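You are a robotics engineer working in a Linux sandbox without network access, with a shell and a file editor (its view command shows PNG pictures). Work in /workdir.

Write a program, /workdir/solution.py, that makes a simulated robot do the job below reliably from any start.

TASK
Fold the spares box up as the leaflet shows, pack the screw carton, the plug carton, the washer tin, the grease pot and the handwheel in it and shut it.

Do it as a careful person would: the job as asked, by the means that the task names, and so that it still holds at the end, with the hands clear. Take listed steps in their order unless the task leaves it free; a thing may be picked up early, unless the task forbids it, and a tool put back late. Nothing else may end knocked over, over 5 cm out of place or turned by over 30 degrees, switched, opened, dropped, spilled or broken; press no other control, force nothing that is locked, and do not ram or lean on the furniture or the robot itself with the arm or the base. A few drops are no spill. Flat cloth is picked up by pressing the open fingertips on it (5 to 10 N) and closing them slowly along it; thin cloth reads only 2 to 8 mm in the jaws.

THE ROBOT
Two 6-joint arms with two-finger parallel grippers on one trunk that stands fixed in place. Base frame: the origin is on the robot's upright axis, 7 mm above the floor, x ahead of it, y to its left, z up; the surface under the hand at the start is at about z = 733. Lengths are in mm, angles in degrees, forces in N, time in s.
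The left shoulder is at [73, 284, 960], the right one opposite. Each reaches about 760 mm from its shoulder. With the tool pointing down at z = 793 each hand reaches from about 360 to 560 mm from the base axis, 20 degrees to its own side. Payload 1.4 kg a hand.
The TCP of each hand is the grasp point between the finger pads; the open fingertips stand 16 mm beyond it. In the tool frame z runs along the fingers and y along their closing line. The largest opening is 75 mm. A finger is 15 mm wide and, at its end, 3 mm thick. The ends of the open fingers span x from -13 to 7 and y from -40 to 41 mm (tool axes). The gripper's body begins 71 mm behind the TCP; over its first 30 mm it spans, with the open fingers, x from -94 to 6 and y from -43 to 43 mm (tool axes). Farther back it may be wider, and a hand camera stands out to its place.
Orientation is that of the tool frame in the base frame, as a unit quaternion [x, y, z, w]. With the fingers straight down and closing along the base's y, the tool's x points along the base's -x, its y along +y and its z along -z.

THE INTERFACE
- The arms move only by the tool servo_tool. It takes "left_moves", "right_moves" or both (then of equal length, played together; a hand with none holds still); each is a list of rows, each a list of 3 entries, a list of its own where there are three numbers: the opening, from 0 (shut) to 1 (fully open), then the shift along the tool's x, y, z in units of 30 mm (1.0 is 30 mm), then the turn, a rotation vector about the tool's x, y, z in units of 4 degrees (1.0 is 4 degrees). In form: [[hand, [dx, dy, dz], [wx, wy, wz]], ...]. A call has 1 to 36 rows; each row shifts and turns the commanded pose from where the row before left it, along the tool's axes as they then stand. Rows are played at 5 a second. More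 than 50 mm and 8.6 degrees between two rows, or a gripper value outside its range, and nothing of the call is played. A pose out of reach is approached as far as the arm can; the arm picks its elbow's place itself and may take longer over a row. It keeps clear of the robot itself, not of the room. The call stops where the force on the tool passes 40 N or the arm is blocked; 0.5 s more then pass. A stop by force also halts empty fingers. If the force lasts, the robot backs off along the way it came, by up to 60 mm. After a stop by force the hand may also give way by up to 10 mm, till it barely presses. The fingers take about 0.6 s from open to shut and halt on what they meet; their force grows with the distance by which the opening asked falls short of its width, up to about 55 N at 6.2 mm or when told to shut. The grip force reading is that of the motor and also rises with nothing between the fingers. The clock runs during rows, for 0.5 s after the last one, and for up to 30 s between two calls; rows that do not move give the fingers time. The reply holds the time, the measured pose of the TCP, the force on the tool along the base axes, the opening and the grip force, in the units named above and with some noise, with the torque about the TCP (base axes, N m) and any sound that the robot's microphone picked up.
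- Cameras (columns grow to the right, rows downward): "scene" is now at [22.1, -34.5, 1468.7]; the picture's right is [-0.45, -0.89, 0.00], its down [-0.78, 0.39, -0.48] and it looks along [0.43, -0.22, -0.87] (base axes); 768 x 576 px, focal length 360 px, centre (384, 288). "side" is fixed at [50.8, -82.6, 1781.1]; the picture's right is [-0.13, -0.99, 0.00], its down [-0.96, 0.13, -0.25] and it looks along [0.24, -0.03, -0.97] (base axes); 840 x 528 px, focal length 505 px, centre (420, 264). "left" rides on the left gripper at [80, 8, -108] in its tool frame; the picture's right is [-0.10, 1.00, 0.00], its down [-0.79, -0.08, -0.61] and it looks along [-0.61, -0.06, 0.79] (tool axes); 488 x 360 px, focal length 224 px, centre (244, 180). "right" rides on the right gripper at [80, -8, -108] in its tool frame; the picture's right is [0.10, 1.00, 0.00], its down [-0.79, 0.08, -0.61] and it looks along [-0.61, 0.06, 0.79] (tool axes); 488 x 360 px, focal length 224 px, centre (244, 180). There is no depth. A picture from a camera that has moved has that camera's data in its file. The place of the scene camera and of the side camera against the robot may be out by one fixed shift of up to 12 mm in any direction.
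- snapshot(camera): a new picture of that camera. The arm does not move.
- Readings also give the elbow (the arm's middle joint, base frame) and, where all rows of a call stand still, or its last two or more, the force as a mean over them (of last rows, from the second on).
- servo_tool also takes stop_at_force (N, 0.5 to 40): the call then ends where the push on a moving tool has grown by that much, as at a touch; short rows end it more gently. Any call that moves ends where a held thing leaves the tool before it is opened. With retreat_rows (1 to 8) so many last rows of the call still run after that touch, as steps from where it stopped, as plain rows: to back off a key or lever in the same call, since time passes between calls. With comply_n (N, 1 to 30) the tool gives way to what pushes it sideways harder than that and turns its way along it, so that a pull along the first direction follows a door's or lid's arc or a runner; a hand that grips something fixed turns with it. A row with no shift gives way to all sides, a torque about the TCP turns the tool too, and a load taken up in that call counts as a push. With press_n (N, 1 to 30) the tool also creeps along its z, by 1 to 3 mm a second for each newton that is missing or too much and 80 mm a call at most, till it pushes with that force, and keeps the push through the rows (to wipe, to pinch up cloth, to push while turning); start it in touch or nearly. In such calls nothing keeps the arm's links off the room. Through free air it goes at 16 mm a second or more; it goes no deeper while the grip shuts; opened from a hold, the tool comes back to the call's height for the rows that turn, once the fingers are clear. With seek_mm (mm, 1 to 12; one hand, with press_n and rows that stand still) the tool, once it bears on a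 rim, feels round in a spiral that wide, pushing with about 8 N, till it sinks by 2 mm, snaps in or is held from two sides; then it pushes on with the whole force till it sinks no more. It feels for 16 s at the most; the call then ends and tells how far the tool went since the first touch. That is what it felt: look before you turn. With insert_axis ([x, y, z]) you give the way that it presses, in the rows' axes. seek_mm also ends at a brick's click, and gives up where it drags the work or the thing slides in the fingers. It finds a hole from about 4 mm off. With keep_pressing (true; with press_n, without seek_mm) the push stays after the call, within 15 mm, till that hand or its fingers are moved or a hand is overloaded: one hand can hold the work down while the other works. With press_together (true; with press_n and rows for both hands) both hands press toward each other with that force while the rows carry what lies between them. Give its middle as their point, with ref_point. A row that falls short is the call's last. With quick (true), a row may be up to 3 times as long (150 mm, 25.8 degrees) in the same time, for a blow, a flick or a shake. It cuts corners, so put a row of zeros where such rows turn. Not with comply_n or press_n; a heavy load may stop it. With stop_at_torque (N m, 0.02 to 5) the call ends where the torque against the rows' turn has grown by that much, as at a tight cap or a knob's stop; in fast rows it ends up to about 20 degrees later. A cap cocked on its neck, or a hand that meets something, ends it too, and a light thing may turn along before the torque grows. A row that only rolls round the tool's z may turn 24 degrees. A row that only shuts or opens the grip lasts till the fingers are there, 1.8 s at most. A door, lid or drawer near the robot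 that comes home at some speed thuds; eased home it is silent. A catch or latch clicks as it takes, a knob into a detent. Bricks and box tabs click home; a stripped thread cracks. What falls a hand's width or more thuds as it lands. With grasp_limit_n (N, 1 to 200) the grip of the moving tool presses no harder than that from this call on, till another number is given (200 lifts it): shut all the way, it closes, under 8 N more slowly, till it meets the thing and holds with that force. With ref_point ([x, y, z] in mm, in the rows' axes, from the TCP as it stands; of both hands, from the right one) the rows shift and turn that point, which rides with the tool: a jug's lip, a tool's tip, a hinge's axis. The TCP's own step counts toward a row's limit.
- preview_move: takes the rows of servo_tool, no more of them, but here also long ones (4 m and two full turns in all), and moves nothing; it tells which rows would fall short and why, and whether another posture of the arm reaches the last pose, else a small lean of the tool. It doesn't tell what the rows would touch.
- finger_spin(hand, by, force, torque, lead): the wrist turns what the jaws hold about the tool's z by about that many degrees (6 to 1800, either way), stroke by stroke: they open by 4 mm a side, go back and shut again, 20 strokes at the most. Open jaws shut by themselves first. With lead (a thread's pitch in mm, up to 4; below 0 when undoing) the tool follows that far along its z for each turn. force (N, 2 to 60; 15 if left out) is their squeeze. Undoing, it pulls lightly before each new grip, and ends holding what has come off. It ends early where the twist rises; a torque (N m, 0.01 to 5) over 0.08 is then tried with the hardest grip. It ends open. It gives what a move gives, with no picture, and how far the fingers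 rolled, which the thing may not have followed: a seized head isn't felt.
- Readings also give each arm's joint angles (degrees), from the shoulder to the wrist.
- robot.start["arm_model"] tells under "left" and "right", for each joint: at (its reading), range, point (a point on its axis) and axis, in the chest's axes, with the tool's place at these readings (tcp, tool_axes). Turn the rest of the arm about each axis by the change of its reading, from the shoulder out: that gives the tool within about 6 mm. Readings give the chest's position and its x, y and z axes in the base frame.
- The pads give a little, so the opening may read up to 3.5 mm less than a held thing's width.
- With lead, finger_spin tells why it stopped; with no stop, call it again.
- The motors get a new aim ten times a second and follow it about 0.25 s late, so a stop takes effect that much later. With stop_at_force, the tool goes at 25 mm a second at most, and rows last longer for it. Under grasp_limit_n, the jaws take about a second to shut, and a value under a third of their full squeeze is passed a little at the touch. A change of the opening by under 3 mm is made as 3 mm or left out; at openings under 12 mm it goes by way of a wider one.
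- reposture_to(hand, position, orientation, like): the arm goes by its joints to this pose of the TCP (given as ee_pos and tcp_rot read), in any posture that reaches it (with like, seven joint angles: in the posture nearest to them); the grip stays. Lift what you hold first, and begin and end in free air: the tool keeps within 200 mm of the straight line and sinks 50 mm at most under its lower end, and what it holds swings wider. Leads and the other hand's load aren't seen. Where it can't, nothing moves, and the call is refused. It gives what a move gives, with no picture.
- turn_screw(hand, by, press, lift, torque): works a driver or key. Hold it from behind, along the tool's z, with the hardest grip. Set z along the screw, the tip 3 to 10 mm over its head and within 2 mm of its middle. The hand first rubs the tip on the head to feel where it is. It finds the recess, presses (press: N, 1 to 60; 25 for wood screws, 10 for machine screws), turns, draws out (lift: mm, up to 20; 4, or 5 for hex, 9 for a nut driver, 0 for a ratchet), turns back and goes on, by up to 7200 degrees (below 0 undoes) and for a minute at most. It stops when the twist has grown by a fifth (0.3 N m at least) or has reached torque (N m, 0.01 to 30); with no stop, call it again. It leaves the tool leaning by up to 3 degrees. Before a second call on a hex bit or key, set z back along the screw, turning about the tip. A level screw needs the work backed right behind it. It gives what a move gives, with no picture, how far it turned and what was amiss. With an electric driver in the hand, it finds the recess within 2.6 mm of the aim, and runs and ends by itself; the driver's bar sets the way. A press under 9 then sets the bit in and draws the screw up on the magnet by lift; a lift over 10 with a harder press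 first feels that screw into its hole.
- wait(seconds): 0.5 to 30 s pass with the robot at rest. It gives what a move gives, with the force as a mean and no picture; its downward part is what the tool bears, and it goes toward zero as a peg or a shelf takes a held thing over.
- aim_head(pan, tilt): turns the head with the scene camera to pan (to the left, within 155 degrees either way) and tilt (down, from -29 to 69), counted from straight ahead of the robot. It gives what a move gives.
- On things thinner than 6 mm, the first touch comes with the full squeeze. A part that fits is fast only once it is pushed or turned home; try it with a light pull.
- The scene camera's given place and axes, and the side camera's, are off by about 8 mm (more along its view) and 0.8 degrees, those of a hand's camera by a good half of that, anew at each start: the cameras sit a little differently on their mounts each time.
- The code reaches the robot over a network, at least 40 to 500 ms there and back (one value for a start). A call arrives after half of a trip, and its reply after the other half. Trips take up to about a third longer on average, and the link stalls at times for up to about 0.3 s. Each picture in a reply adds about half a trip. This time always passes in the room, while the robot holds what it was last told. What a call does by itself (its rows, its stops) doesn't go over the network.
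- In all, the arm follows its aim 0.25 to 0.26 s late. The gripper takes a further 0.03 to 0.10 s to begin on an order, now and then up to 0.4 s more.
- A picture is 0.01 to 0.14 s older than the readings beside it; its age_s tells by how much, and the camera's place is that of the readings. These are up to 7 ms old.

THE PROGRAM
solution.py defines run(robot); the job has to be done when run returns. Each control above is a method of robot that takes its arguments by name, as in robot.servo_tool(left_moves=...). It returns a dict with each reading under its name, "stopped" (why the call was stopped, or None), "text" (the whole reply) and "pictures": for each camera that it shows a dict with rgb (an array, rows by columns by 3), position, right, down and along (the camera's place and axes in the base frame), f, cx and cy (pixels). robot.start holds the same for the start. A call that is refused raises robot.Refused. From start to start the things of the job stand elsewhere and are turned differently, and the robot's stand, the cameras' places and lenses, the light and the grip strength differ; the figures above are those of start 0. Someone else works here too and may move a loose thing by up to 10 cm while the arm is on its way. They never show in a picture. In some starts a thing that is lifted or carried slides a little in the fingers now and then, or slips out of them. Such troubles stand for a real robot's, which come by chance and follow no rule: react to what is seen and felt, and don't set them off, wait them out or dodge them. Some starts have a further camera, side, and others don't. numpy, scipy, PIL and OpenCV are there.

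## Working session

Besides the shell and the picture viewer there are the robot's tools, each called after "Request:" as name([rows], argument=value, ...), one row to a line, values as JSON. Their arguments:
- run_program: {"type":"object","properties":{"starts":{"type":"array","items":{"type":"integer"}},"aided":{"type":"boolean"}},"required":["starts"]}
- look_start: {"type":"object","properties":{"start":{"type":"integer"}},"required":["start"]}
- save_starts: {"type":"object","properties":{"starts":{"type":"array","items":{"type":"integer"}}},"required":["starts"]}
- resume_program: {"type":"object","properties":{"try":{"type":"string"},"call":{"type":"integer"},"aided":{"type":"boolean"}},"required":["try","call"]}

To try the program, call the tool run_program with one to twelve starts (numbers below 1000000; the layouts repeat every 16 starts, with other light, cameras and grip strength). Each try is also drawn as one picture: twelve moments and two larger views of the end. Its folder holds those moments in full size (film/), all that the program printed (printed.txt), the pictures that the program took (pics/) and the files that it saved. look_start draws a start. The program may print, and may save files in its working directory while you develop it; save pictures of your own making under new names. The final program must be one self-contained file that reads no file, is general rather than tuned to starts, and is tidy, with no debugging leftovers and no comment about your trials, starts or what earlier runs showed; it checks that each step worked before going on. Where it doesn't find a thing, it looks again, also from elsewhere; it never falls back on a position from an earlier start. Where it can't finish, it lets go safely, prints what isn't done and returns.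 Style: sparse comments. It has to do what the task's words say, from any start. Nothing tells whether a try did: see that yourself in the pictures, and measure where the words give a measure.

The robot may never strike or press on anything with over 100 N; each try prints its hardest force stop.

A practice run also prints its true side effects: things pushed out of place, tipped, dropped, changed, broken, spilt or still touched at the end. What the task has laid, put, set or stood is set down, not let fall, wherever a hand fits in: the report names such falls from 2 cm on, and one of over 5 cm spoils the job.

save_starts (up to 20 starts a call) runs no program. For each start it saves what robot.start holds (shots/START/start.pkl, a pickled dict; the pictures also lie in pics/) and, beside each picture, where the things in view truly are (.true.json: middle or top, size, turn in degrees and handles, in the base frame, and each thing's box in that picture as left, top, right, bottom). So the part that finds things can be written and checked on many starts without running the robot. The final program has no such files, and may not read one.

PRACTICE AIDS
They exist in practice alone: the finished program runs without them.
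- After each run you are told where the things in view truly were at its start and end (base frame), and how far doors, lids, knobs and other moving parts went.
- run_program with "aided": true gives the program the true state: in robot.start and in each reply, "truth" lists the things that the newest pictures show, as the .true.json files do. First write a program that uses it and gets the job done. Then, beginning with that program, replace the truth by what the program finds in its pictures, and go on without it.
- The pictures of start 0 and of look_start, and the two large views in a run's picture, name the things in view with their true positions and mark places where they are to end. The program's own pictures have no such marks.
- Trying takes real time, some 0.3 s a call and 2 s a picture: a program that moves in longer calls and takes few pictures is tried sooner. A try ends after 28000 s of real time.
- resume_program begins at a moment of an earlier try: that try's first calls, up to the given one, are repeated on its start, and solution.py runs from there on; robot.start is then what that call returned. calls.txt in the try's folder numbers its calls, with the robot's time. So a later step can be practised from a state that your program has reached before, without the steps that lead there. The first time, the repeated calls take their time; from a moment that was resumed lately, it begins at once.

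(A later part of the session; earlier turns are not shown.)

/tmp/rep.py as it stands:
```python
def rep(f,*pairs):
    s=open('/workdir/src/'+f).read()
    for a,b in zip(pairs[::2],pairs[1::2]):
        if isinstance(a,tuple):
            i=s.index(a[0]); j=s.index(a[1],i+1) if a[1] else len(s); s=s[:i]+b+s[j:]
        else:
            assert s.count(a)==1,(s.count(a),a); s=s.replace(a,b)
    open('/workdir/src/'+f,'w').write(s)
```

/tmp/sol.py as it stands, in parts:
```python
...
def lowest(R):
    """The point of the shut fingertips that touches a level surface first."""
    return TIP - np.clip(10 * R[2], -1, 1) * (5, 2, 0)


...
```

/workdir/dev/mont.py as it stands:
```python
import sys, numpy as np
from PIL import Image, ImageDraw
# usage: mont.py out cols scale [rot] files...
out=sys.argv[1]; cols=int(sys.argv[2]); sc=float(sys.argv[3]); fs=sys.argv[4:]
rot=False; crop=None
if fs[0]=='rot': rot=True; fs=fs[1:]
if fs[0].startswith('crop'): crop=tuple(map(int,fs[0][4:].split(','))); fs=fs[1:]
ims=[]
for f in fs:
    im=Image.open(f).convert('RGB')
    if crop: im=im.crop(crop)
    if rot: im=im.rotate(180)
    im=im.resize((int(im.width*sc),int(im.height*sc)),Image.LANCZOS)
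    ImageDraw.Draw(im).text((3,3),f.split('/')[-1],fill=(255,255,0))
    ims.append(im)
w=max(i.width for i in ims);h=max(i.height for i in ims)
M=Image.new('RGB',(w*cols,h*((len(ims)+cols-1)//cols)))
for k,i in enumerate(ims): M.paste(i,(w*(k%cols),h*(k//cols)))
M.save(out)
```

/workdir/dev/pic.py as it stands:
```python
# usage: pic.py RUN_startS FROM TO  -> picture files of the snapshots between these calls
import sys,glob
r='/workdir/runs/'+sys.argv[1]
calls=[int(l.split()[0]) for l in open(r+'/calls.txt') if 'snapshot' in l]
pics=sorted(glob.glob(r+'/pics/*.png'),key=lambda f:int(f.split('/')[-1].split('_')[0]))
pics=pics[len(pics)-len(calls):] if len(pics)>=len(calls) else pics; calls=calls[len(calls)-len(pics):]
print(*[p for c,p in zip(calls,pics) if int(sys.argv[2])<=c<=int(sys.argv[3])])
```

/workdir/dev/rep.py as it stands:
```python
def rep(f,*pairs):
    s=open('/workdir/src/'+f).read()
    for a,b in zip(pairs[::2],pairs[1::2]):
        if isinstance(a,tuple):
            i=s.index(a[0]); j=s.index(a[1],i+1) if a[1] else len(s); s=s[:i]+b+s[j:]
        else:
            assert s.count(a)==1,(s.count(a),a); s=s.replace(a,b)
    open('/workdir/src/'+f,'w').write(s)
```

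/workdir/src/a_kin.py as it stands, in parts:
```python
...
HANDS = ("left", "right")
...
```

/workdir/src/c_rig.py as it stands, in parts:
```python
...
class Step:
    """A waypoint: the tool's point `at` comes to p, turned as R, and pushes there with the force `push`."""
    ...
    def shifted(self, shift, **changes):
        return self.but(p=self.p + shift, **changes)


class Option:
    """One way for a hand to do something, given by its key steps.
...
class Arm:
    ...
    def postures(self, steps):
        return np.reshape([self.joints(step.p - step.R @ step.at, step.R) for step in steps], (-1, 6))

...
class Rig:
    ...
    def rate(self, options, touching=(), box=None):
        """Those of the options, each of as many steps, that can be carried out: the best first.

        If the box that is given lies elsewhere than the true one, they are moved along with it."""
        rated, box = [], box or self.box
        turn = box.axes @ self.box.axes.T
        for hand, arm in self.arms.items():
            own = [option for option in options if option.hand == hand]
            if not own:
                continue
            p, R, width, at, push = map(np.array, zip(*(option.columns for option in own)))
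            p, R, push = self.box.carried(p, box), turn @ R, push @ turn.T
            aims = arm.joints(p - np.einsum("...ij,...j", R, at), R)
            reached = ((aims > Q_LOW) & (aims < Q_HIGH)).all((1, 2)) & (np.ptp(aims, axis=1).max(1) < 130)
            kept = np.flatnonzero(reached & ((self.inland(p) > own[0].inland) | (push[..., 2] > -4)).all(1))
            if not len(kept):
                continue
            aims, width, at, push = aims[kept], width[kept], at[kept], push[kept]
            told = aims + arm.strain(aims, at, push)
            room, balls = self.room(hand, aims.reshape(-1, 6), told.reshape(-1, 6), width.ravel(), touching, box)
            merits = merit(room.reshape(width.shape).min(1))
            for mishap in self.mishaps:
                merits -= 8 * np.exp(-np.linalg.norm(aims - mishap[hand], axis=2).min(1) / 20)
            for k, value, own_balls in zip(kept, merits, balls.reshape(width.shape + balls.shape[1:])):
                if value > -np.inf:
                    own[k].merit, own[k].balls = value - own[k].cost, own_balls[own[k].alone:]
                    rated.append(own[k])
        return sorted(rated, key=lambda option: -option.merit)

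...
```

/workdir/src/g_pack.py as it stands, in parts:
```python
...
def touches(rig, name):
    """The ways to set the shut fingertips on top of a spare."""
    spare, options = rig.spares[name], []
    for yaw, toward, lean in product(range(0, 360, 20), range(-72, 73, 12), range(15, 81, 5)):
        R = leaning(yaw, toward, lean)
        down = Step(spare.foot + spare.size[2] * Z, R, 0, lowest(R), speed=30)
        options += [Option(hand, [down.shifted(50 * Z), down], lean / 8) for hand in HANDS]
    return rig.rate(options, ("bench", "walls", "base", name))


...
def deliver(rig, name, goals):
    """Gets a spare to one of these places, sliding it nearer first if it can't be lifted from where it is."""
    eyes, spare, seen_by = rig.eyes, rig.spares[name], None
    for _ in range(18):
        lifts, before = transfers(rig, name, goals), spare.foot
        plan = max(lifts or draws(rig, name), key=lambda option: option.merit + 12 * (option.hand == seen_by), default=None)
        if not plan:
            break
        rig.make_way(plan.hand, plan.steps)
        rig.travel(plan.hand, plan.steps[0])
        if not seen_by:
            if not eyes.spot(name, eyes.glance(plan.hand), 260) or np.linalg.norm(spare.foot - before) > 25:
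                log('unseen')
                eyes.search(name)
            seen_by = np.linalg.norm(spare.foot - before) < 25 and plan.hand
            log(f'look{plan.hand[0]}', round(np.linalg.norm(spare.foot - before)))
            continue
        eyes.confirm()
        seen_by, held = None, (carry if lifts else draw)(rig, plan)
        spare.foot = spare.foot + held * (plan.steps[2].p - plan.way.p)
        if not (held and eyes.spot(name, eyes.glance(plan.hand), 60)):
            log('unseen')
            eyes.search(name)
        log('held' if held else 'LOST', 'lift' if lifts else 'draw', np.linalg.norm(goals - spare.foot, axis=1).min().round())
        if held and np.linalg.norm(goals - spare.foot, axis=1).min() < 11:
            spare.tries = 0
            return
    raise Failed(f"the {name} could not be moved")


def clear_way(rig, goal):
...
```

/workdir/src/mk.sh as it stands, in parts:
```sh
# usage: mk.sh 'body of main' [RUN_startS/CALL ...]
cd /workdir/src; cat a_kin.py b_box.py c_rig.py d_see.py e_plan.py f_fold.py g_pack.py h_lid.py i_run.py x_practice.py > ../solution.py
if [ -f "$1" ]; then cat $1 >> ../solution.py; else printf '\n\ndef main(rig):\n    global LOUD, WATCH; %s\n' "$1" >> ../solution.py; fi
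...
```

```bash
cd /workdir/src; cat f_fold.py
```

```text
# ---------------------------------------------------------------- folding

FINGER_END = np.array([(x, y, 0) for x in (6, -7) for y in (2.7, 0)])
FINGER_TAPER = np.array([(x, y, -1) for x in (0.01, -0.66) for y in (0.19, 0)])
FRONT_SPOTS = list(product((-55, -25, 0, 25, 55), (0, 50)))
ON_CORNER = (-30, -20, -9, 9, 20, 30)
LOCKED = {"front wall": 90, "wall top": 80, "inner wall": 100}

# The panels that are turned up from the bench: their span, the force that this takes, the angle to rest at,
# and where to work on them and to hold the card down.
UPTURNS = {
    "right side": (49, 6.5, 90, (-50, 0, 50), list(product((-60, 0), (-50, 0, 50)))),
    "left side": (49, 6.5, 90, (-50, 0, 50), list(product((60, 0), (-50, 0, 50)))),
    "right lid wing": (41.5, 7.1, 94, (47, 15, -20), list(product((-50, 0), (208, 243, 275)))),
    "left lid wing": (41.5, 7.1, 94, (-47, -15, 20), list(product((50, 0), (208, 243, 275)))),
    "lid flap": (42, 7.9, 68, (-55, -25, 0, 25, 55), list(product((-55, -25, 0, 25, 55), (245, 280)))),
}


def sprung(angle):
    """Where a crease comes to rest that has been bent this far."""
    return max(0.63 * (angle - 14), 0)


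def curl(box):
    """How far the front wall's upper half is bent over."""
    return box.angles["wall top"] + box.angles["inner wall"]


def bend(rig, hand, hinge, steps, most, inward=0.0, back=False):
    """Takes a finger round a crease, pushing harder while it lags, and perhaps back. Returns how far the card was bent."""
    arm, more, peak, done = rig.arms[hand], np.zeros(3), 0.0, []
    for step in steps:
        angle = hinge.polar(step.p)[0]
        axes, slack = hinge.axes @ rot(Y, -angle), 7 * (inward > 0 or angle < 65)
        for _ in range(5):
            done.append(step.but(push=step.push + axes @ (more - X * inward * max(more[2], 0))))
            rig.move(hand, done[-1:])
            off = (step.p - arm.reached(done[-1])) @ axes
            if abs(off[0]) > 19 or off[2] < -20:
                log('slip', round(peak), off)
                raise Failed("the finger slipped off the card")
            peak = max(peak, hinge.polar(arm.reached(done[-1]))[0])
            log_step(rig, hand, done[-1], off @ rig.box.axes.T)
            off[0] -= np.clip(off[0], 0, slack)
            more = np.clip(more + (0.07, 0.1 * bool(inward), 0.25) * off, (-1.5, -3, -most), (2.5, 3, most))
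            if off[2] < (2 if step is steps[-1] else 5):
                break
    log(f'peak{peak:.0f},{more[2]:.0f}N')
    steps = [step for step in done[::-1] if back and hinge.polar(step.p)[0] > sprung(peak)]
    rig.move(hand, [step.but(push=share * step.push, speed=60, hold=0) for step, share in zip(steps, np.linspace(0.6, 0, len(steps)))])
    return peak


def lift_steps(hinge, span, force, end):
    """The outer finger gets under a panel's edge and lifts it.

    Leaning on the edge with one corner, it rocks over onto the other, which takes the edge up by friction
    just far enough for that other corner to be turned in under it."""
    def edge(angle, lean=0.0, lift=0.0, pitch=14, yaw=9, speed=5 + span / 5, **more):
        rocked = copy(hinge)
        rocked.pitch = sign * pitch
        step = rocked.step(hinge.point(angle, span), -8, 55, push=lift * Z - lean * hinge.out(0), speed=speed, **more)
        return step.but(R=rot(Z, -sign * yaw) @ step.R, at=step.at * (np.sign(pitch), 1, 1))

    sign, full = np.sign(hinge.pitch), force + 5.5
    beside = edge(0, 0, 0, -8, -9, 30).shifted(9 * hinge.out(0))
    first = [beside.shifted(60 * Z), beside, beside.but(push=-5 * Z, hold=1), edge(0, full, -3, -8, -9, 30, hold=2),
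             edge(0, full, -1.5, yaw=-9, hold=1), edge(0, full, -1, hold=1)]
    return first, [edge(angle, full * np.interp(angle, (18, 36), (1, 0.45)), force * np.interp(angle, (0, 14, 24, 38), (0, 0.55, 0.35, 0.1)))
                   for angle in np.arange(6, end + 1, 6)]


def sweep_steps(hinge, span, force, start, end):
    """The outer finger comes down beside a raised panel and takes it on round its crease."""
    depth = min(span * np.sin(np.radians(start)), 15.0)
    edge = hinge.step(hinge.point(start, span), -8, 55, depth=depth, speed=30)
    beside = edge.shifted(9 * hinge.out(0))
    first, steps = [beside.shifted((depth + 25) * Z), beside, edge, edge.but(push=-force / 2 * np.cos(np.radians(start)) * hinge.out(0))], []
    for angle in np.linspace(start, end, 2 + int((end - start) / 13))[1:]:
        roll, width = np.interp(angle, (start, start + 60), (-8, 4)), np.interp(angle, (40, 90), (55, 32))
        push = hinge.out(angle + 90) - max(np.cos(np.radians(angle)), 0.2) * hinge.out(angle)
        push *= force * (angle + 16 - max(start, sprung(angle))) / 95
        if angle < 90 + roll:
            steps.append(hinge.step(hinge.point(angle, span), roll, width, depth=depth, push=push, speed=35))
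        else:
            steps.append(hinge.step(hinge.point(angle, span - depth), roll, width, push=push * span / (span - depth), speed=35))
    return first, steps


def upturn_ways(name, box):
    span, force, goal, alongs, spots = UPTURNS[name]

    def key_steps(way):
        hinge = Hinge(box, name, way)
        first, lift = lift_steps(hinge, span, force, 24)
        *sweep, last = sweep_steps(hinge, span, force, 25, 14 + goal / 0.63)[1][::-3][::-1]
        return [first[0], *first[2:], lift[-1], *sweep, last.but(push=2 * last.push)]

    return [each_way(key_steps, alongs, ON_CORNER)], presses(box, spots, 19, 1.2 * force * Hinge(box, name).out(0))


def turn_up(rig, name):
    """Lifts a panel off the bench, and bends it so far over that it springs back to its angle."""
    span, force, goal = UPTURNS[name][:3]
    beyond = 14 + goal / 0.63
    with working(rig, partial(upturn_ways, name), [{name: 60}, {name: 90}]) as (hand, way):
        for _ in range(5):
            hinge, start = Hinge(rig.box, name, way), rig.box.angles[name]
            first, steps = sweep_steps(hinge, span, force, start, beyond) if start >= 12 else lift_steps(hinge, span, force, 48)
            rig.move(hand, first)
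            rest = max(start, sprung(bend(rig, hand, hinge, steps, force * (2.2 if start >= 12 else 0.6), back=True)))
            beside = hinge.step(hinge.point(rest, span) + 12 * hinge.out(0), -8, 55)
            rig.move(hand, [beside, beside.shifted(40 * Z)])
            rig.box = rig.box.folded({name: rest})
            if start >= 12:
                rig.eyes.gauge(shapes(name))
            short = goal - rig.box.angles[name]
            if short < 2.5 or start >= 12 and beyond > 174:
                break
            beyond = min(beyond + short * (start >= 12), 176)


def ear_steps(box, name, way, count=15, end=160):
    """The inner finger takes an ear round while the outer one stays behind the side, which it sets upright in the end."""
    side, (roll, flip, pitch) = PANELS[name][0], way
    hinge, wall, start = Hinge(box.folded({side: 88}), name), Hinge(box, side, (0, flip, pitch)), box.angles[name]
    inward, steps = -wall.out(0), []
    for angle in np.linspace(start, end, count):
        R, onward = wall.step(hinge.origin, np.interp(angle, (40, 120), (roll, 0)), 0).R, hinge.out(angle + 90)
        mirror, depth = np.array([1, np.sign(R[:, 1] @ inward), 1]), np.interp(angle, (-30, 0, 40, 110), (24, 36, 35, 20))
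        corners = (FINGER_END + np.multiply.outer((0, depth / -R[2, 2]), FINGER_TAPER)).reshape(-1, 3) * mirror @ R.T * (1, 1, 0)
        ahead = corners @ onward
        jut = np.average(corners, 0, np.exp(ahead / 3))
        jut += onward * (ahead.max() - jut @ onward)
        p = hinge.point(angle, np.interp(angle, (20, 160), (49, 36))) + (22 - depth) * Z
        width = max((p - jut - hinge.origin) @ inward + np.interp(angle, (100, end), (12, 2)), 13)
        steps.append(Step(p, R, width, TIP + mirror * Y * width / 2 + jut @ R, onward * np.interp(angle, (start, 100, end), (0, 1, 0)), 40))
    beside = steps[0].shifted(-hinge.out(start + 90) * (10 + 0.8 * max(87 - box.angles[side], 0)))
    upright = wall.step(hinge.origin - 20 * hinge.out(0) + 5 * Z, 0, 72, push=3 * inward, speed=30, hold=2)
    clear = upright.shifted(-8 * inward, push=0 * Z, hold=0)
    return [beside.shifted(55 * Z), beside, *steps, upright, clear, clear.shifted(45 * Z)]


def turn_in(rig, name):
    def ways(box):
        options = each_way(lambda way: ear_steps(box, name, way, 4), (-15, -5))
        for option in options:
            overhang = (FINGER_TAPER @ option.steps[2].R.T @ Hinge(box, name).out(180)).max()
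            option.cost += 5 + option.way[0] / 3 + 20 * max(overhang, 0)
        return (options, (name, PANELS[name][0])), presses(box, list(product((-55, 55), ys)), 16)

    ys = (-55, 55, 116) if curl(rig.box) > 30 else (-165, -55, 55, 116)
    with working(rig, ways) as (hand, way):
        steps = ear_steps(rig.box, name, way)
        rig.move(hand, steps[:3], 20)
        bend(rig, hand, Hinge(rig.box.folded({PANELS[name][0]: 88}), name), steps[3:-3], 4, 0.7)
        # Pinched flat, it springs back to square; a wall would jam under an ear that stands out.
        rig.move(hand, [steps[-4].but(width=0, hold=5), *steps[-3:]])
        rig.box = rig.box.folded({name: 89, PANELS[name][0]: 90})


def set_upright(rig, name, angle=90):
    """Friction in a well bent crease keeps a panel at the angle to which the fingers turn it."""
    def steps(way):
        a, b = pinch(rig.box, name, way), pinch(rig.box, name, way, angle)
        return [a.shifted(60 * Z, width=32), a.but(width=32), a.but(hold=5), b.but(push=-2 * Z, hold=2), b.but(width=32, hold=3),
                b.shifted(-60 * b.R[:, 2], width=32)]

    work, _ = arrange(rig, lambda box: [(each_way(steps, (-50, 0, 50)), [name])])
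    approach(rig, work.hand, work.steps)
    rig.move(work.hand, steps(work.way), 15)
    rig.box = rig.box.folded({name: 90})


def raise_front(rig, name):
    """Lifts the front wall by its far edge, takes its upper half between the fingers and bends it over against the lower one."""
    def held(way, wall, top, force=0.0):
        push = force * Hinge(rig.box, "front wall").out(wall + 90)
        return pinch(rig.box.folded({"front wall": wall, name: top}), name, way, radius=-1).but(push=push)

    def strokes(way):
        hinge, wall, top = Hinge(rig.box, "front wall", way), rig.box.angles["front wall"], curl(rig.box)
        start, span, wall = wall + top / 2, 100.5 * np.cos(np.radians(top / 2)), max(wall, 78 - top)
        first, lift = lift_steps(hinge, span, 2.6, 60) if start < 7 else sweep_steps(hinge, span, 2.8, start, max(start, 60 - top / 2))
        upper, shut = Hinge(rig.box.folded({"front wall": wall}), name, way), held(way, wall, top, 2.5)
        down = [upper.step(upper.point(top, radius), top - 90, width, push=shut.push - upper.out(top), speed=35)
                for radius, width in ((40, 55), (20, 40), (0, 22))]
        over = [held(way, *row) for row in np.linspace((wall, top, -5), (3, 107, -6), 6)[1:]]
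        free = held(way, 30, 57).but(width=36, hold=3)
        back = [held(way, 0, 110, -10).but(hold=2), held(way, 30, 70, 2), held(way, 55, 55, 3), held(way, 30, 57), free]
        return first, lift + down[:2], [down[2], shut.but(hold=5), *over, *back, free.shifted(75 * Z, hold=0, speed=60)]

    def key_steps(way):
        first, lift, rest = strokes(way)
        return first + lift[-2:] + rest[1::3] + rest[-4::3]

    with working(rig, lambda box: ([each_way(key_steps, (-20, 0, 20), ON_CORNER)], presses(box, FRONT_SPOTS, 19))) as (hand, way):
        first, lift, rest = strokes(way)
        rig.move(hand, first)
        bend(rig, hand, Hinge(rig.box, "front wall"), lift, 4)
        rig.move(hand, rest, 15)
        rig.box = rig.box.folded({"front wall": 20, name: 54, "inner wall": 2})


def roll_step(box, way, wall, top, radius, backed=True):
    """The inner finger on the inner wall, and perhaps the outer one behind the front wall."""
    first, roll = min(top * 0.9, 96), max(np.interp(top, (80, 120, 160), (-28, -8, 14)), -wall / 3)
    hinge, inner = Hinge(box, "front wall", way), Hinge(box.folded({"front wall": wall, "wall top": first}), "inner wall", way)
    p = inner.point(top - first, radius) + np.interp(wall + top, (170, 190), (2.7, 0)) * hinge.out(0)
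    gap = (hinge.origin - p) @ hinge.out(0) + np.interp(top, (120, 160), (1.5, 8))
    push = np.interp(wall + top, (120, 180, 230, 250), (0, 5, 5, 3)) * -Z - np.interp(wall, (40, 90), (2, 4)) * hinge.out(0)
    return hinge.step(p, roll, gap / np.cos(np.radians(roll)) if backed else 45, -1, push=push, speed=35)


def lock_front(rig, name):
    """Rolls the inner wall down over the ears, easing off once so that they spring back, and pinches it till its tabs click home."""
    def steps(way):
        top = curl(rig.box)
        rising = [roll_step(rig.box, way, *row, False) for row in np.linspace((rig.box.angles["front wall"], top, 7), (90, max(top, 80), 12), 5)]
        rolling = [roll_step(rig.box, way, 90, max(top, angle), radius) for angle, radius in (
            (82, 15), (95, 25), (80, 25), (97, 27), (110, 30), (123, 31), (136, 33), (148, 35), (160, 37))]
        beside = rising[0].shifted(-25 * rig.box.axes[:, 1], push=0 * Z)
        return [beside.shifted(60 * Z), beside, *rising, *rolling]

    def ways(box):
        options = each_way(lambda way: [steps(way)[k] for k in (0, 1, 6, -1)], (-20, 0, 20), range(-20, 21, 10))
        return (options, ALL_CARD, LOCKED), presses(box, FRONT_SPOTS, 19, -5 * box.axes[:, 1])

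    if curl(rig.box) < 38:
        return raise_front(rig, name)
    arrange(rig, ways)
    for side in SIDES:
        set_upright(rig, side)
    with working(rig, ways) as (hand, way):
        hinge, rolling, rig.heard = Hinge(rig.box, "front wall", way), steps(way), ""
        rig.move(hand, rolling[:2], 15)
        rig.guide(hand, rolling[2:], 6, (4, 4, 8), 11)
        rig.move(hand, [rolling[-1].but(width=0, hold=5)])
        log('W', rig.arms[hand].opening)
        if not 8 < rig.arms[hand].opening < 38:
            raise Failed("the inner wall is not between the fingers")
        for roll, height in ((18, 12), (24, 9), (14, 9), (20, 14)):
            shut = hinge.step(hinge.point(90, height) - 7 * hinge.out(0), roll, 0, push=-5 * Z, hold=6)
            free = shut.shifted(10 * Z, width=40, push=0 * Z, hold=4)
            for grip in (55, 25, 10, 4):
                rig.move(hand, [shut], grip)
                log(rig.arms[hand].opening)
            rig.move(hand, [free])
            if "click" in rig.heard:
                break
        rig.move(hand, [free.shifted(70 * Z, width=50, hold=0)])
        rig.box = rig.box.folded({**LOCKED, **dict.fromkeys(EARS[:2], 90)})


def shapes(name):
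    """The sets of angles that a panel, and those that fold with it, may have."""
    if name in LOCKED:
        return [LOCKED] + [dict(zip(LOCKED, (wall, 0.9 * top, 0.1 * top))) for wall, top in product(range(0, 71, 5), range(0, 130, 9))]
    if name in SIDES:
        ears = borne_by([name]) - {name}
        return [{**dict.fromkeys(ears, ear), name: angle} for angle in range(0, 104, 3) for ear in range(0, -50 if angle > 78 else -1, -8)]
    if name == "back wall":
        pairs = sorted(product(range(88, 0, -5), range(94, -2, -5)), key=sum, reverse=True)
        return [{"back wall": wall, "lid": lid, "lid flap": flap} for wall, lid in pairs if abs(lid - wall) < 35
                for flap in ((85,) if wall + lid > 165 else (70, 58, 45, 30))]
    if name in EARS:
        return [{PANELS[name][0]: side, name: angle} for angle, side in product(range(-58, 90, 3), range(76, 95, 3))]
    return [{name: angle} for angle in range(0, 112, 2)]


def fold(rig, action, least, *names):
    """Works on creases until they are seen to rest at this angle or more, taken together."""
    def angle():
        return sum(map(rig.box.angles.get, names))

    trouble = "it springs back"
    for _ in range(7):
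        before = angle()
        log_start(rig, names[0])
        try:
            action(rig, names[0])
        except Failed as failure:
            log('FAILED', failure)
            trouble = failure
            rig.mishaps.append({hand: arm.aim for hand, arm in rig.arms.items()})
            rig.let_go()
        rig.eyes.inspect(shapes(names[0]))
        log_end(rig, *names)
        if angle() >= min(least, before + 10):
            rig.mishaps.clear()
        if angle() >= least:
            return
    raise Failed(f"the {names[-1]} could not be folded: {trouble}")


def fold_sides(rig):
    for name in sorted(SIDES, key=lambda name: -best_ways(rig, rig.box, *upturn_ways(name, rig.box))[2]):
        fold(rig, turn_up, 84, name)


def check_ears(rig):
    """A back ear that has been knocked outward would jam the back wall."""
    for name in EARS[2:]:
        rig.eyes.inspect(shapes(name))
        if rig.box.angles[name] < 80:
            fold(rig, turn_in, 80, name)
```

```bash
cd /workdir/src; cat e_plan.py h_lid.py final.py
```

```text
# ---------------------------------------------------------------- setting the box where the hands can work on it

ALL_CARD = ("bench", *PANELS)


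class Hinge:
    """A crease, and steps for an open hand that reaches across it. A positive roll turns it the way the card folds.

    The way is the hand's place along the crease, which way round it is and how it leans along the crease."""

    def __init__(self, box, name, way=(0, 1, 0)):
        self.origin, self.axes = box.crease(name)
        self.along, self.flip, self.pitch = way

    def out(self, angle):
        return self.axes @ rot(Y, -angle)[:, 0]

    def point(self, angle, radius):
        return self.origin + self.axes[:, 1] * self.along + self.out(angle) * radius - self.out(angle + 90) * CARD / 2

    def polar(self, p):
        x, _, z = (p - self.origin) @ self.axes
        radius = np.hypot(x, z)
        return wrap(np.degrees(np.arctan2(z, x) + CARD / 2 / radius) - 90) + 90, radius

    def step(self, p, roll, width, finger=1, depth=0.0, **more):
        """The pad of the outer (1) or the inner (-1) finger at p, so far from its end."""
        R = self.axes @ rot(Y, -roll) @ rot(X, self.pitch) @ leaning(90 * self.flip)
        up = R.T @ self.out(roll + 90)
        across = finger * np.sign(R[:, 1] @ self.out(roll)) * width / 2
        return Step(p, R, width, TIP + (-5 * np.clip(10 * up[0], -1, 1), across, 0) + depth * up, **more)


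def each_way(steps, alongs, pitches=range(-30, 31, 10), **more):
    """Options for both hands, from a function that gives the key steps for a way of reaching across a crease."""
    ways = {way: steps(way) for way in product(alongs, (1, -1), pitches)}
    return [Option(hand, own, abs(way[0]) / 40 + (way[2] / 11) ** 2, way, **more) for way, own in ways.items() for hand in HANDS]


def lowest(R):
    """The point of the shut fingertips that touches a level surface first."""
    return TIP - np.clip(10 * R[2], -1, 1) * (5, 2, 0)


def pinch(box, name, way, angle=None, radius=22):
    """The fingers shut on a standing panel."""
    hinge, angle = Hinge(box, name, way), angle or box.angles[name]
    return hinge.step(hinge.point(angle, radius) + hinge.out(angle + 90) * CARD / 2, angle - 90, 0, speed=35)


def presses(box, spots, force, against=0 * Z):
    """The ways to hold the card down with shut fingers, and what they may touch."""
    options, attitudes = [], [(0, 0), *product(range(0, 360, 45), (17, 34))]
    for yaw, (toward, lean) in product(range(0, 360, 45), attitudes):
        R = leaning(yaw, toward, lean)
        for spot in spots:
            down = Step(box.at(*spot, CARD), R, 0, lowest(R), speed=30)
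            steps = [down.shifted(-70 * R[:, 2]), down, down.but(push=against - force * Z), down.but(push=-force * Z)]
            options += [Option(hand, steps, lean / 8) for hand in HANDS]
    return options, ["bench"] + [name for name in PANELS if box.pose(name)[1][2, 2] > 0.98]


def clamps(box, ys, force=7):
    """The ways to hold the box by one of its standing sides."""
    def steps(name, way):
        shut = pinch(box, name, way)
        return [shut.shifted(55 * Z, width=30), shut.but(width=30, hold=3), shut, shut.but(hold=6), shut.but(push=-force * Z)]

    return [option for name, s in zip(SIDES, (1, -1)) if box.angles[name] > 70
            for option in each_way(partial(steps, name), [s * y for y in ys], range(-30, 31, 15))], ALL_CARD


def drags(box):
    """The ways to set the open fingertips on the base."""
    options = []
    for x, y, yaw, pitch in product((-40, 20), (-40, 40), range(0, 360, 30), (-20, 0, 20)):
        down = Step(box.at(x, y, CARD), box.axes @ leaning(yaw) @ rot(Y, pitch), OPEN, TIP - 5 * np.sign(pitch) * X, speed=30)
        options += [Option(hand, [down.shifted(70 * Z), down, down, down.but(push=-9 * Z)], abs(pitch) / 5) for hand in HANDS]
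    return options, ("bench", "base")


def approach(rig, hand, steps):
    if not rig.hold:
        rig.make_way(hand, steps)
    rig.travel(hand, steps[0])
    if rig.eyes.track([hand]) > 9:
        raise Failed("the box has moved")


@contextmanager
def holding(rig, hold):
    approach(rig, hold.hand, hold.steps)
    rig.move(hold.hand, [hold.steps[1], *hold.steps[3:]], 30)
    rig.hold = hold
    yield
    rig.hold = None
    rig.move(hold.hand, hold.steps[1::-1])


@contextmanager
def working(rig, ways, sweeps=()):
    """Gets one hand to hold the box and the other to where its work begins; gives that hand and its way."""
    work, hold = arrange(rig, ways, sweeps)
    with holding(rig, hold):
        approach(rig, work.hand, work.steps)
        yield work.hand, work.way
        rig.make_way(hold.hand, hold.steps)


def between(box, goal, share):
    return box.moved(box.centre + share * (goal.centre - box.centre), box.yaw + share * (goal.yaw - box.yaw))


def haul(rig, goal):
    """The best grip for sliding the box toward a goal, and how far that gets it. Only a grip on a side can turn it."""
    box, shifted = rig.box, goal.moved(goal.centre, rig.box.yaw)
    grips = [(*clamps(box, (-50, 0, 50), 0), goal)]
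    if len(rig.loose()) == len(rig.spares) and box.distance(shifted) > 12:
        grips.append((*drags(box), shifted))
    for share, (options, touching, end) in product((1, 0.75, 0.5, 0.3), grips):
        merits = dict.fromkeys(options, 0)
        for part in (0, 0.5, 1):
            merits = {option: merits[option] + option.merit for option in rig.rate(merits, touching, between(box, end, part * share))}
        if merits:
            return max(merits, key=merits.get), between(box, end, share)
    return None, box


def slide(rig, goal):
    for _ in range(5):
        box, (grip, stop) = rig.box, haul(rig, goal)
        if not grip:
            return
        turn, held = stop.axes @ box.axes.T, grip.steps[-1]
        *off, there = (step.but(p=box.carried(step.p, stop), R=turn @ step.R) for step in (*grip.steps[:2], held))
        push = held.push + (0.5 - 0.45 * held.push[2]) * unit(there.p - held.p)
        steps = [*grip.steps, held.but(push=push), there.but(push=push, hold=1), there, *off[::-1]]
        approach(rig, grip.hand, steps)
        rig.move(grip.hand, steps[1:], 25)
        rig.relocate(stop)
        rig.park(grip.hand)
        rig.eyes.track(shift=15, turn=8)
        log('slid', grip.hand[0], round(rig.box.distance(stop)), round(rig.box.distance(goal)))
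        if rig.box.distance(goal) < 14 or rig.box.distance(box) < 5:
            return


def clearance(box, poses, walls):
    """How far the box stays from the walls and the robot in each pose, given as x, y, z and yaw."""
    points = poses[:, None, :3] + (rim(box)[0][::3] - box.centre) @ box.axes @ rot(Z, -poses[:, 3])
    return np.minimum(block_gaps(points, 0, walls + TRUNK), np.hypot(points[..., 0], points[..., 1]) - COLUMN).min(1)


def roomy(rig, poses, sweeps, gap):
    """The poses in which the box can go through these sets of angles."""
    for angles in sweeps:
        poses = poses[clearance(rig.box.folded(angles), poses, rig.walls) > gap]
    return poses


def places(rig, sweeps):
    """The poses on the bench to which the box can be slid in a straight line, and how much is in the way."""
    box, here = rig.box, np.r_[rig.box.centre, rig.box.yaw]
    turns, pitch = (range(-50, 51, 10), 20) if max(map(box.angles.get, SIDES)) > 70 else ([0], 10)
    goals = np.array([(x, y, here[2], here[3] + turn) for x, y, turn in product(range(240, 600, pitch), range(-340, 220, pitch), turns)])
    goals = goals[(rig.inland(goals[:, :3]) > 80) & (rig.inland(goals[:, :3] + 110 * rot(Z, goals[:, 3])[..., 1]) > 25)]
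    goals = roomy(rig, goals, [{}, *sweeps], 12)
    least, shares = min(clearance(box, here[None], rig.walls)[0] - 1, 10), np.linspace(0.1, 1, 10)
    for share in shares:
        goals = goals[clearance(box, here + share * (goals - here), rig.walls) > least]
    # A lid that hangs over the bench's edge sags, and catches on it on the way back.
    blocked = 3.0 * (rig.inland(goals[:, :3] + 228 * rot(Z, goals[:, 3])[..., 1]) < 5) * (box.angles["lid"] < 5)
    for spare in rig.loose().values():
        gaps = leeway(box, here + shares[:, None, None] * (goals - here), spare.foot).min(0)
        blocked += (gaps < spare.radius + 8) * (1 + 4 * spare.tries)
    return goals, blocked


def leeway(box, poses, points):
    """How far points of the bench are from the box in these poses."""
    local = np.einsum("...i,...ij", points - poses[..., :3], rot(Z, poses[..., 3]))
    return block_gaps(local, 0, box.moved(0 * Z, 0).blocks())


def best_place(rig, goals, blocked, worth):
    """Tries the goals, each time the one that may be the best for all that is known."""
    points, bounds, found = goals * (1, 1, 0, 2.5), np.zeros(len(goals)), [(-np.inf, 0)]
    fares = np.linalg.norm(points - np.r_[rig.box.centre[:2], 0, 2.5 * rig.box.yaw], axis=1) / 30 + 24 * blocked ** 0.7
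    while len(found) <= min(len(goals), np.interp(max(found)[0], (-160, -90, -45, -25), (600, 150, 40, 10))):
        k = np.argmax(bounds - fares)
        found.append((worth(rig.box.moved(goals[k, :3], goals[k, 3])) - fares[k], k))
        bounds = np.minimum(bounds, found[-1][0] + fares[k] + 1.5 * np.linalg.norm(points - points[k], axis=1))
        bounds[k] = -np.inf
    value, k = max(found)
    return (rig.box.moved(goals[k, :3], goals[k, 3]), value) if len(goals) and value + fares[k] > -100 else (None, -np.inf)


def crowding(rig, box):
    """When the spares are to be packed, the fingers need room between them and the box."""
    lacks = [(1 + spare.tries) * max(40 - block_gaps(spare.foot[None], spare.radius, box.blocks())[0], 0) for spare in rig.loose().values()]
    return sum(lacks) / 2 * (box.angles["front wall"] > 80)


def best_ways(rig, box, works, holds=None):
    """The best options for working and for holding, were the box to lie like this one, and their merit."""
    def rated(options, touching=ALL_CARD, angles=()):
        return rig.rate(options, touching, box.folded(dict(angles)))

    works = rated(*works)
    if not works:
        return None, None, -150
    work, hold, value = rig.pair(works, rated(*holds)) if holds else (works[0], None, 2 * works[0].merit)
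    return work, hold, max(value, works[0].merit - 100) - crowding(rig, box)


def arrange(rig, ways, sweeps=()):
    """Slides the box, if need be, to where one of the ways can be carried out with room to spare, and returns the best."""
    enough = -45
    for _ in range(4):
        box, options = rig.box, ways(rig.box)
        free = len(roomy(rig, np.array([[*box.centre, box.yaw]]), sweeps, 2))
        work, hold, value = best_ways(rig, box, *options) if free else (None, None, -np.inf)
        if value < enough:
            rig.eyes.count(rig.loose())
            goal, promise = best_place(rig, *places(rig, sweeps), lambda there: best_ways(rig, there, *options)[2])
            log_place(value, goal, promise)
        if work and (value >= enough or value > promise - 5):
            log_plan(rig, work, hold, value)
            return work, hold
        if not goal:
            break
        clear_way(rig, goal)
        slide(rig, goal)
        enough = min(enough, promise - 15)
    raise Failed("the hands cannot get at the box")


# ---------------------------------------------------------------- the lid

# For the lid's two creases: the angle to bend each to, the angles to leave them at, and where to hold the box down.
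HOISTS = {
    "lid": (42, {"lid": 12}, [(x, 118) for x in (-60, -25, 0, 25, 60)]),
    "back wall": (58, {"back wall": 22, "lid": 20}, [(0, -10), (0, 10), (-60, 10), (60, 10), (-25, 74), (33, 74)]),
}


def swung(box, angle):
    """The box with its lid so far from flat."""
    wall = min(box.angles["back wall"] + 0.58 * (angle - swing(box)), 88)
    return box.folded({"back wall": wall, "lid": angle - wall})


def swing(box):
    return box.angles["back wall"] + box.angles["lid"]


def hoist(rig, name):
    """Pulls the lid up by its flap till a crease has given, and lowers it to where it rests."""
    peak, rest, spots = HOISTS[name]
    start = {"back wall": 0, name: rig.box.angles[name]}
    sweeps = [{**start, name: angle} for angle in np.linspace(start[name], peak, 7)]

    def held(way, angles, flap=32):
        box = rig.box.folded(angles)
        pull = np.interp(box.angles["back wall"], (25, 55), (0, 5)) * box.pose("lid")[1][:, 1]
        return pinch(box, "lid flap", way, max(84 - swing(box), flap)).but(push=pull, speed=50)

    def steps(way, stride=1):
        first, *up = (held(way, angles) for angles in sweeps[::stride])
        last = held(way, rest, 68)
        a, b = pinch(rig.box.folded(start), "lid flap", way).but(R=first.R, width=44), last.but(width=40, hold=3)
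        return [a.shifted(55 * Z), a, first.but(hold=6), *up, up[-1].but(hold=3), last, b, b.shifted(-55 * b.R[:, 2], hold=0)]

    def ways(box):
        return [each_way(partial(steps, stride=3), (-40, 0, 40))], (*presses(box.folded(start), spots, 19), sweeps[-1])

    with working(rig, ways, sweeps) as (hand, way):
        rig.move(hand, steps(way), 25)
        rig.box = rig.box.folded({**start, **rest, "lid flap": 65})


def on_lid(box, way, angle, radius, roll, **more):
    """The rear fingertip on the lid, while the front one hangs before the flap."""
    lid = swung(box, angle)
    return Hinge(box, "back wall", way).step(Hinge(lid, "lid", way).point(lid.angles["lid"], radius), roll, OPEN, **more)


def raising_steps(box, way, count):
    angles = np.linspace(min(swing(box), 140), np.clip(swing(box), 108, 140), count)
    steps = [on_lid(box, way, angle, np.interp(angle, (60, 100), (173, 151)), 0).shifted(-Z * np.interp(angle, (20, 60, 100), (38, 30, 0)))
             for angle in angles]
    behind = steps[0].shifted(20 * box.axes[:, 1])
    slanted = on_lid(box, (*way[:2], way[2] * np.interp(swing(box), (60, 90), (1, 1.8))), 90, 149, 0)
    return [behind.shifted(90 * Z, R=slanted.R), behind, *steps]


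def lowering_steps(box, way):
    upright = box.folded({"back wall": 82, "lid": 42})
    return [on_lid(upright, way, angle, 149, roll, speed=30) for angle, roll in ((124, -3), (136, -5), (148, -8), (160, -10))]


def tucking_steps(box, way):
    """The front finger takes the flap past the inner wall and rolls up out of the way; the rear one presses the lid home."""
    shut = box.folded({"back wall": 88, "lid": 67})
    return [on_lid(shut, way, angle, radius, roll, push=box.axes @ (0, back, -down), speed=20) for angle, radius, roll, back, down in (
        (156, 122, -9, 0, 1), (155, 108, -8, 4, 1), (155, 96, -7, 7, 3), (163, 96, 1, 7, 2), (170, 96, 8, 6, 2),
        (170, 114, 8, -1, 1), (173, 118, 0, -1, 2), (181, 122, -10, 0, 5))]


def backings(box):
    """The ways for shut fingers to push the back wall upright, so that the wings clear the ears, and to keep the box from sliding."""
    options, back = [], box.axes[:, 1]
    for x, yaw, pitch, roll in product((-50, 0, 50), range(0, 360, 30), (0, -17, -34), (-25, 0, 25)):
        R = rot(X, pitch) @ rot(Y, roll) @ leaning(yaw)
        overhang = (np.vstack([FINGER_TAPER, FINGER_TAPER * (1, -1, 1)]) @ -R[1]).max()
        touch = Step(box.at(x, 101 + 20 * max(overhang, 0), 32), box.axes @ R, 0, speed=25)
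        beside = touch.shifted(38 * back, speed=45)
        steps = [beside.shifted(70 * Z), beside, touch.but(push=-back), touch.but(push=-4 * back), touch.but(push=-back)]
        options += [Option(hand, steps, abs(x) / 20 + abs(roll) / 10 + 8 * max(overhang, 0)) for hand in HANDS]
    return options, ("back wall", "lid"), {"back wall": 88, "lid": 20}


def shut_lid(rig, name):
    def ways(box):
        def key_steps(way):
            return raising_steps(box, way, 3) + lowering_steps(box, way)[1::2] + tucking_steps(box, way)[1::2]

        return (each_way(key_steps, (-30, 0, 30), alone=4, inland=85), ALL_CARD, {"back wall": 0, "lid": 0}), backings(box)

    work, hold = arrange(rig, ways, [swung(rig.box, angle).angles for angle in np.arange(swing(rig.box), 90, 10)])
    hand, arm = work.hand, rig.arms[work.hand]
    approach(rig, hand, work.steps)
    rig.move(hand, raising_steps(rig.box, work.way, 7))
    rig.box = swung(rig.box, max(swing(rig.box), 108))
    rig.travel(hold.hand, hold.steps[0])
    rig.move(hold.hand, hold.steps[1:2])
    for step in lowering_steps(rig.box, work.way):
        rig.play({hand: arm.rows([step]), hold.hand: rig.arms[hold.hand].rows(hold.steps[2:3])})
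        log('lag', (arm.reached(step) - step.p).round())
        log_step(rig, hand, step, hold.steps[2].p - rig.arms[hold.hand].reached(hold.steps[2]))
        if arm.reached(step)[2] > step.p[2] + 14:
            raise Failed("the lid does not come down")
    rig.move(hold.hand, hold.steps[3:])
    rig.hold, steps = hold, tucking_steps(rig.box, work.way)
    rig.guide(hand, steps, 3, (3, 0, 7))
    rig.hold = None
    rig.move(hold.hand, hold.steps[1::-1])
    rig.move(hand, [steps[-1].but(push=-14 * Z, hold=3), steps[-1].but(push=0 * Z), steps[-1].shifted(140 * Z, push=0 * Z, speed=60)])
    rig.box = rig.box.folded({"back wall": 88, "lid": 94, "lid flap": 85})
"""Builds /workdir/solution.py without the practice logging."""
import ast, builtins, re, sys
src = ''.join(open(f'/workdir/src/{f}.py').read() for f in ('a_kin', 'b_box', 'c_rig', 'd_see', 'e_plan', 'f_fold', 'g_pack', 'h_lid', 'i_run'))
drop = set()
for n in ast.walk(ast.parse(src)):
    if isinstance(n, ast.Expr) and isinstance(n.value, ast.Call) and isinstance(n.value.func, ast.Name) and re.match(r'log(_|$)|save$', n.value.func.id):
        drop |= set(range(n.lineno - 1, n.end_lineno))
out = ''.join(l for k, l in enumerate(src.splitlines(True)) if k not in drop)
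tree = ast.parse(out)
loaded = {n.id for n in ast.walk(tree) if isinstance(n, ast.Name) and isinstance(n.ctx, ast.Load)}
attrs = {n.attr for n in ast.walk(tree) if isinstance(n, ast.Attribute) and isinstance(n.ctx, ast.Load)}
stored = {n.id for n in ast.walk(tree) if isinstance(n, ast.Name) and isinstance(n.ctx, ast.Store)}
stored |= {n.name for n in ast.walk(tree) if isinstance(n, (ast.FunctionDef, ast.ClassDef, ast.ExceptHandler))} | {n.arg for n in ast.walk(tree) if isinstance(n, ast.arg)}
stored |= {n.asname or n.name for n in ast.walk(tree) if isinstance(n, ast.alias)}
print('undefined', loaded - stored - set(dir(builtins)), 'unused', stored - loaded - attrs - {None, '_', '__init__', 'run'},
      {n.attr for n in ast.walk(tree) if isinstance(n, ast.Attribute) and isinstance(n.ctx, ast.Store)} - attrs)
for f in ast.walk(tree):
    if isinstance(f, ast.FunctionDef):
        un = {n.id for n in ast.walk(f) if isinstance(n, ast.Name) and isinstance(n.ctx, ast.Store)} | {a.arg for a in f.args.args}
        un -= {n.id for n in ast.walk(f) if isinstance(n, ast.Name) and isinstance(n.ctx, ast.Load)} | {'_', 'self'}
        if un: print('unused in', f.name, un)
print(len(out.splitlines()), 'lines; longest', max(map(len, out.splitlines())))
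open(sys.argv[1] if sys.argv[1:] else '/workdir/solution.py', 'w').write(out)
```

```bash
cd /workdir/dev; python3 - <<'E'
from rep import rep
rep('c_rig.py','''            for mishap in self.mishaps:
                merits -= 8 * np.exp(-np.linalg.norm(aims - mishap[hand], axis=2).min(1) / 20)
''','''            for name, posture in self.mishaps:
                merits -= 8 * (name == hand) * np.exp(-np.linalg.norm(aims - posture, axis=2).min(1) / 20)
''')
rep('f_fold.py','''rig.mishaps.append({hand: arm.aim for hand, arm in rig.arms.items()})''','''rig.mishaps += [(hand, arm.aim) for hand, arm in rig.arms.items()]''')
rep('g_pack.py','''    """The ways to set the shut fingertips on top of a spare."""''','''    """The ways to set the shut fingertips on top of a spare. Their edges on the camera's side have too little grip."""''',
'''        down = Step(spare.foot + spare.size[2] * Z, R, 0, lowest(R), speed=30)
        options += [Option(hand, [down.shifted(50 * Z), down], lean / 8) for hand in HANDS]
''','''        if R[2, 0] > -0.25:
            down = Step(spare.foot + spare.size[2] * Z, R, 0, lowest(R), speed=30)
            options += [Option(hand, [down.shifted(50 * Z), down], lean / 8) for hand in HANDS]
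''','''            spare.tries = 0
            return
''','''            spare.tries = 0
            return
        if not held or np.linalg.norm(spare.foot - before) < 20:
            rig.mishaps.append((plan.hand, rig.arms[plan.hand].postures([plan.way])[0]))
''')
E
grep -E "<p@" ../runs/151_start57/log.txt | cut -c1-600;  grep -E "<p@" ../runs/151_start51/log.txt | cut -c1-900; grep -o "<[a-z]*@[0-9]*>" ../runs/151_start57/log.txt | tr '\n' ' '
```

```text
1117s <p@619> | washer tin place -150->-30 380,-20,36 slid l 6 6 plan-27 r   lookr 1 held lift 6.0 | screw carton plan-27 r   lookr 0 held lift 4.0 | grease pot plan-27 r   lookr 2 held lift 4.0 | plug carton plan-27 r   lookr 3 held draw 200.0 lookr 12 held lift 8.0 | handwheel plan-27 r   lookr 4 held draw 291.0 lookr 3 held lift 1.0 #9 
1283s <p@649> | screw carton place -150->-32 320,100,60 slid l 5 5 plan-28 r   lookr 1 held lift 5.0 | handwheel plan-28 r   lookr 2 held lift 1.0 | plug carton plan-28 r   lookr 3 held lift 2.0 | grease pot plan-28 r   lookr 3 held lift 3.0 | washer tin plan-28 r   lookr 2 unseen held draw 449.0 lookr 1 unseen held draw 448.0 lookr 1 unseen held draw 446.0 lookr 3 unseen held draw 449.0 lookr 1 unseen held draw 446.0 lookr 2 unseen held draw 416.0 lookr 10 unseen held draw 402.0 lookr 1 held draw 314.0 lookr 1 held lift 4.0 #9 
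<ls@49> <rs@173> <lfe@294> <rfe@334> <lbe@374> <rbe@426> <wt@478> <wt@529> <p@619> <lf@725> <rlw@803> <llw@886> <l@969> <bw@995> <bw@1043> <end@1105> 
```

```bash
cd /workdir/dev; python3 mont.py /workdir/v/a.png 4 0.8 $(python3 pic.py 151_start57 676 704 | tr ' ' '\n' | grep -v -e scene -e side)
```

```text
(no output)
```

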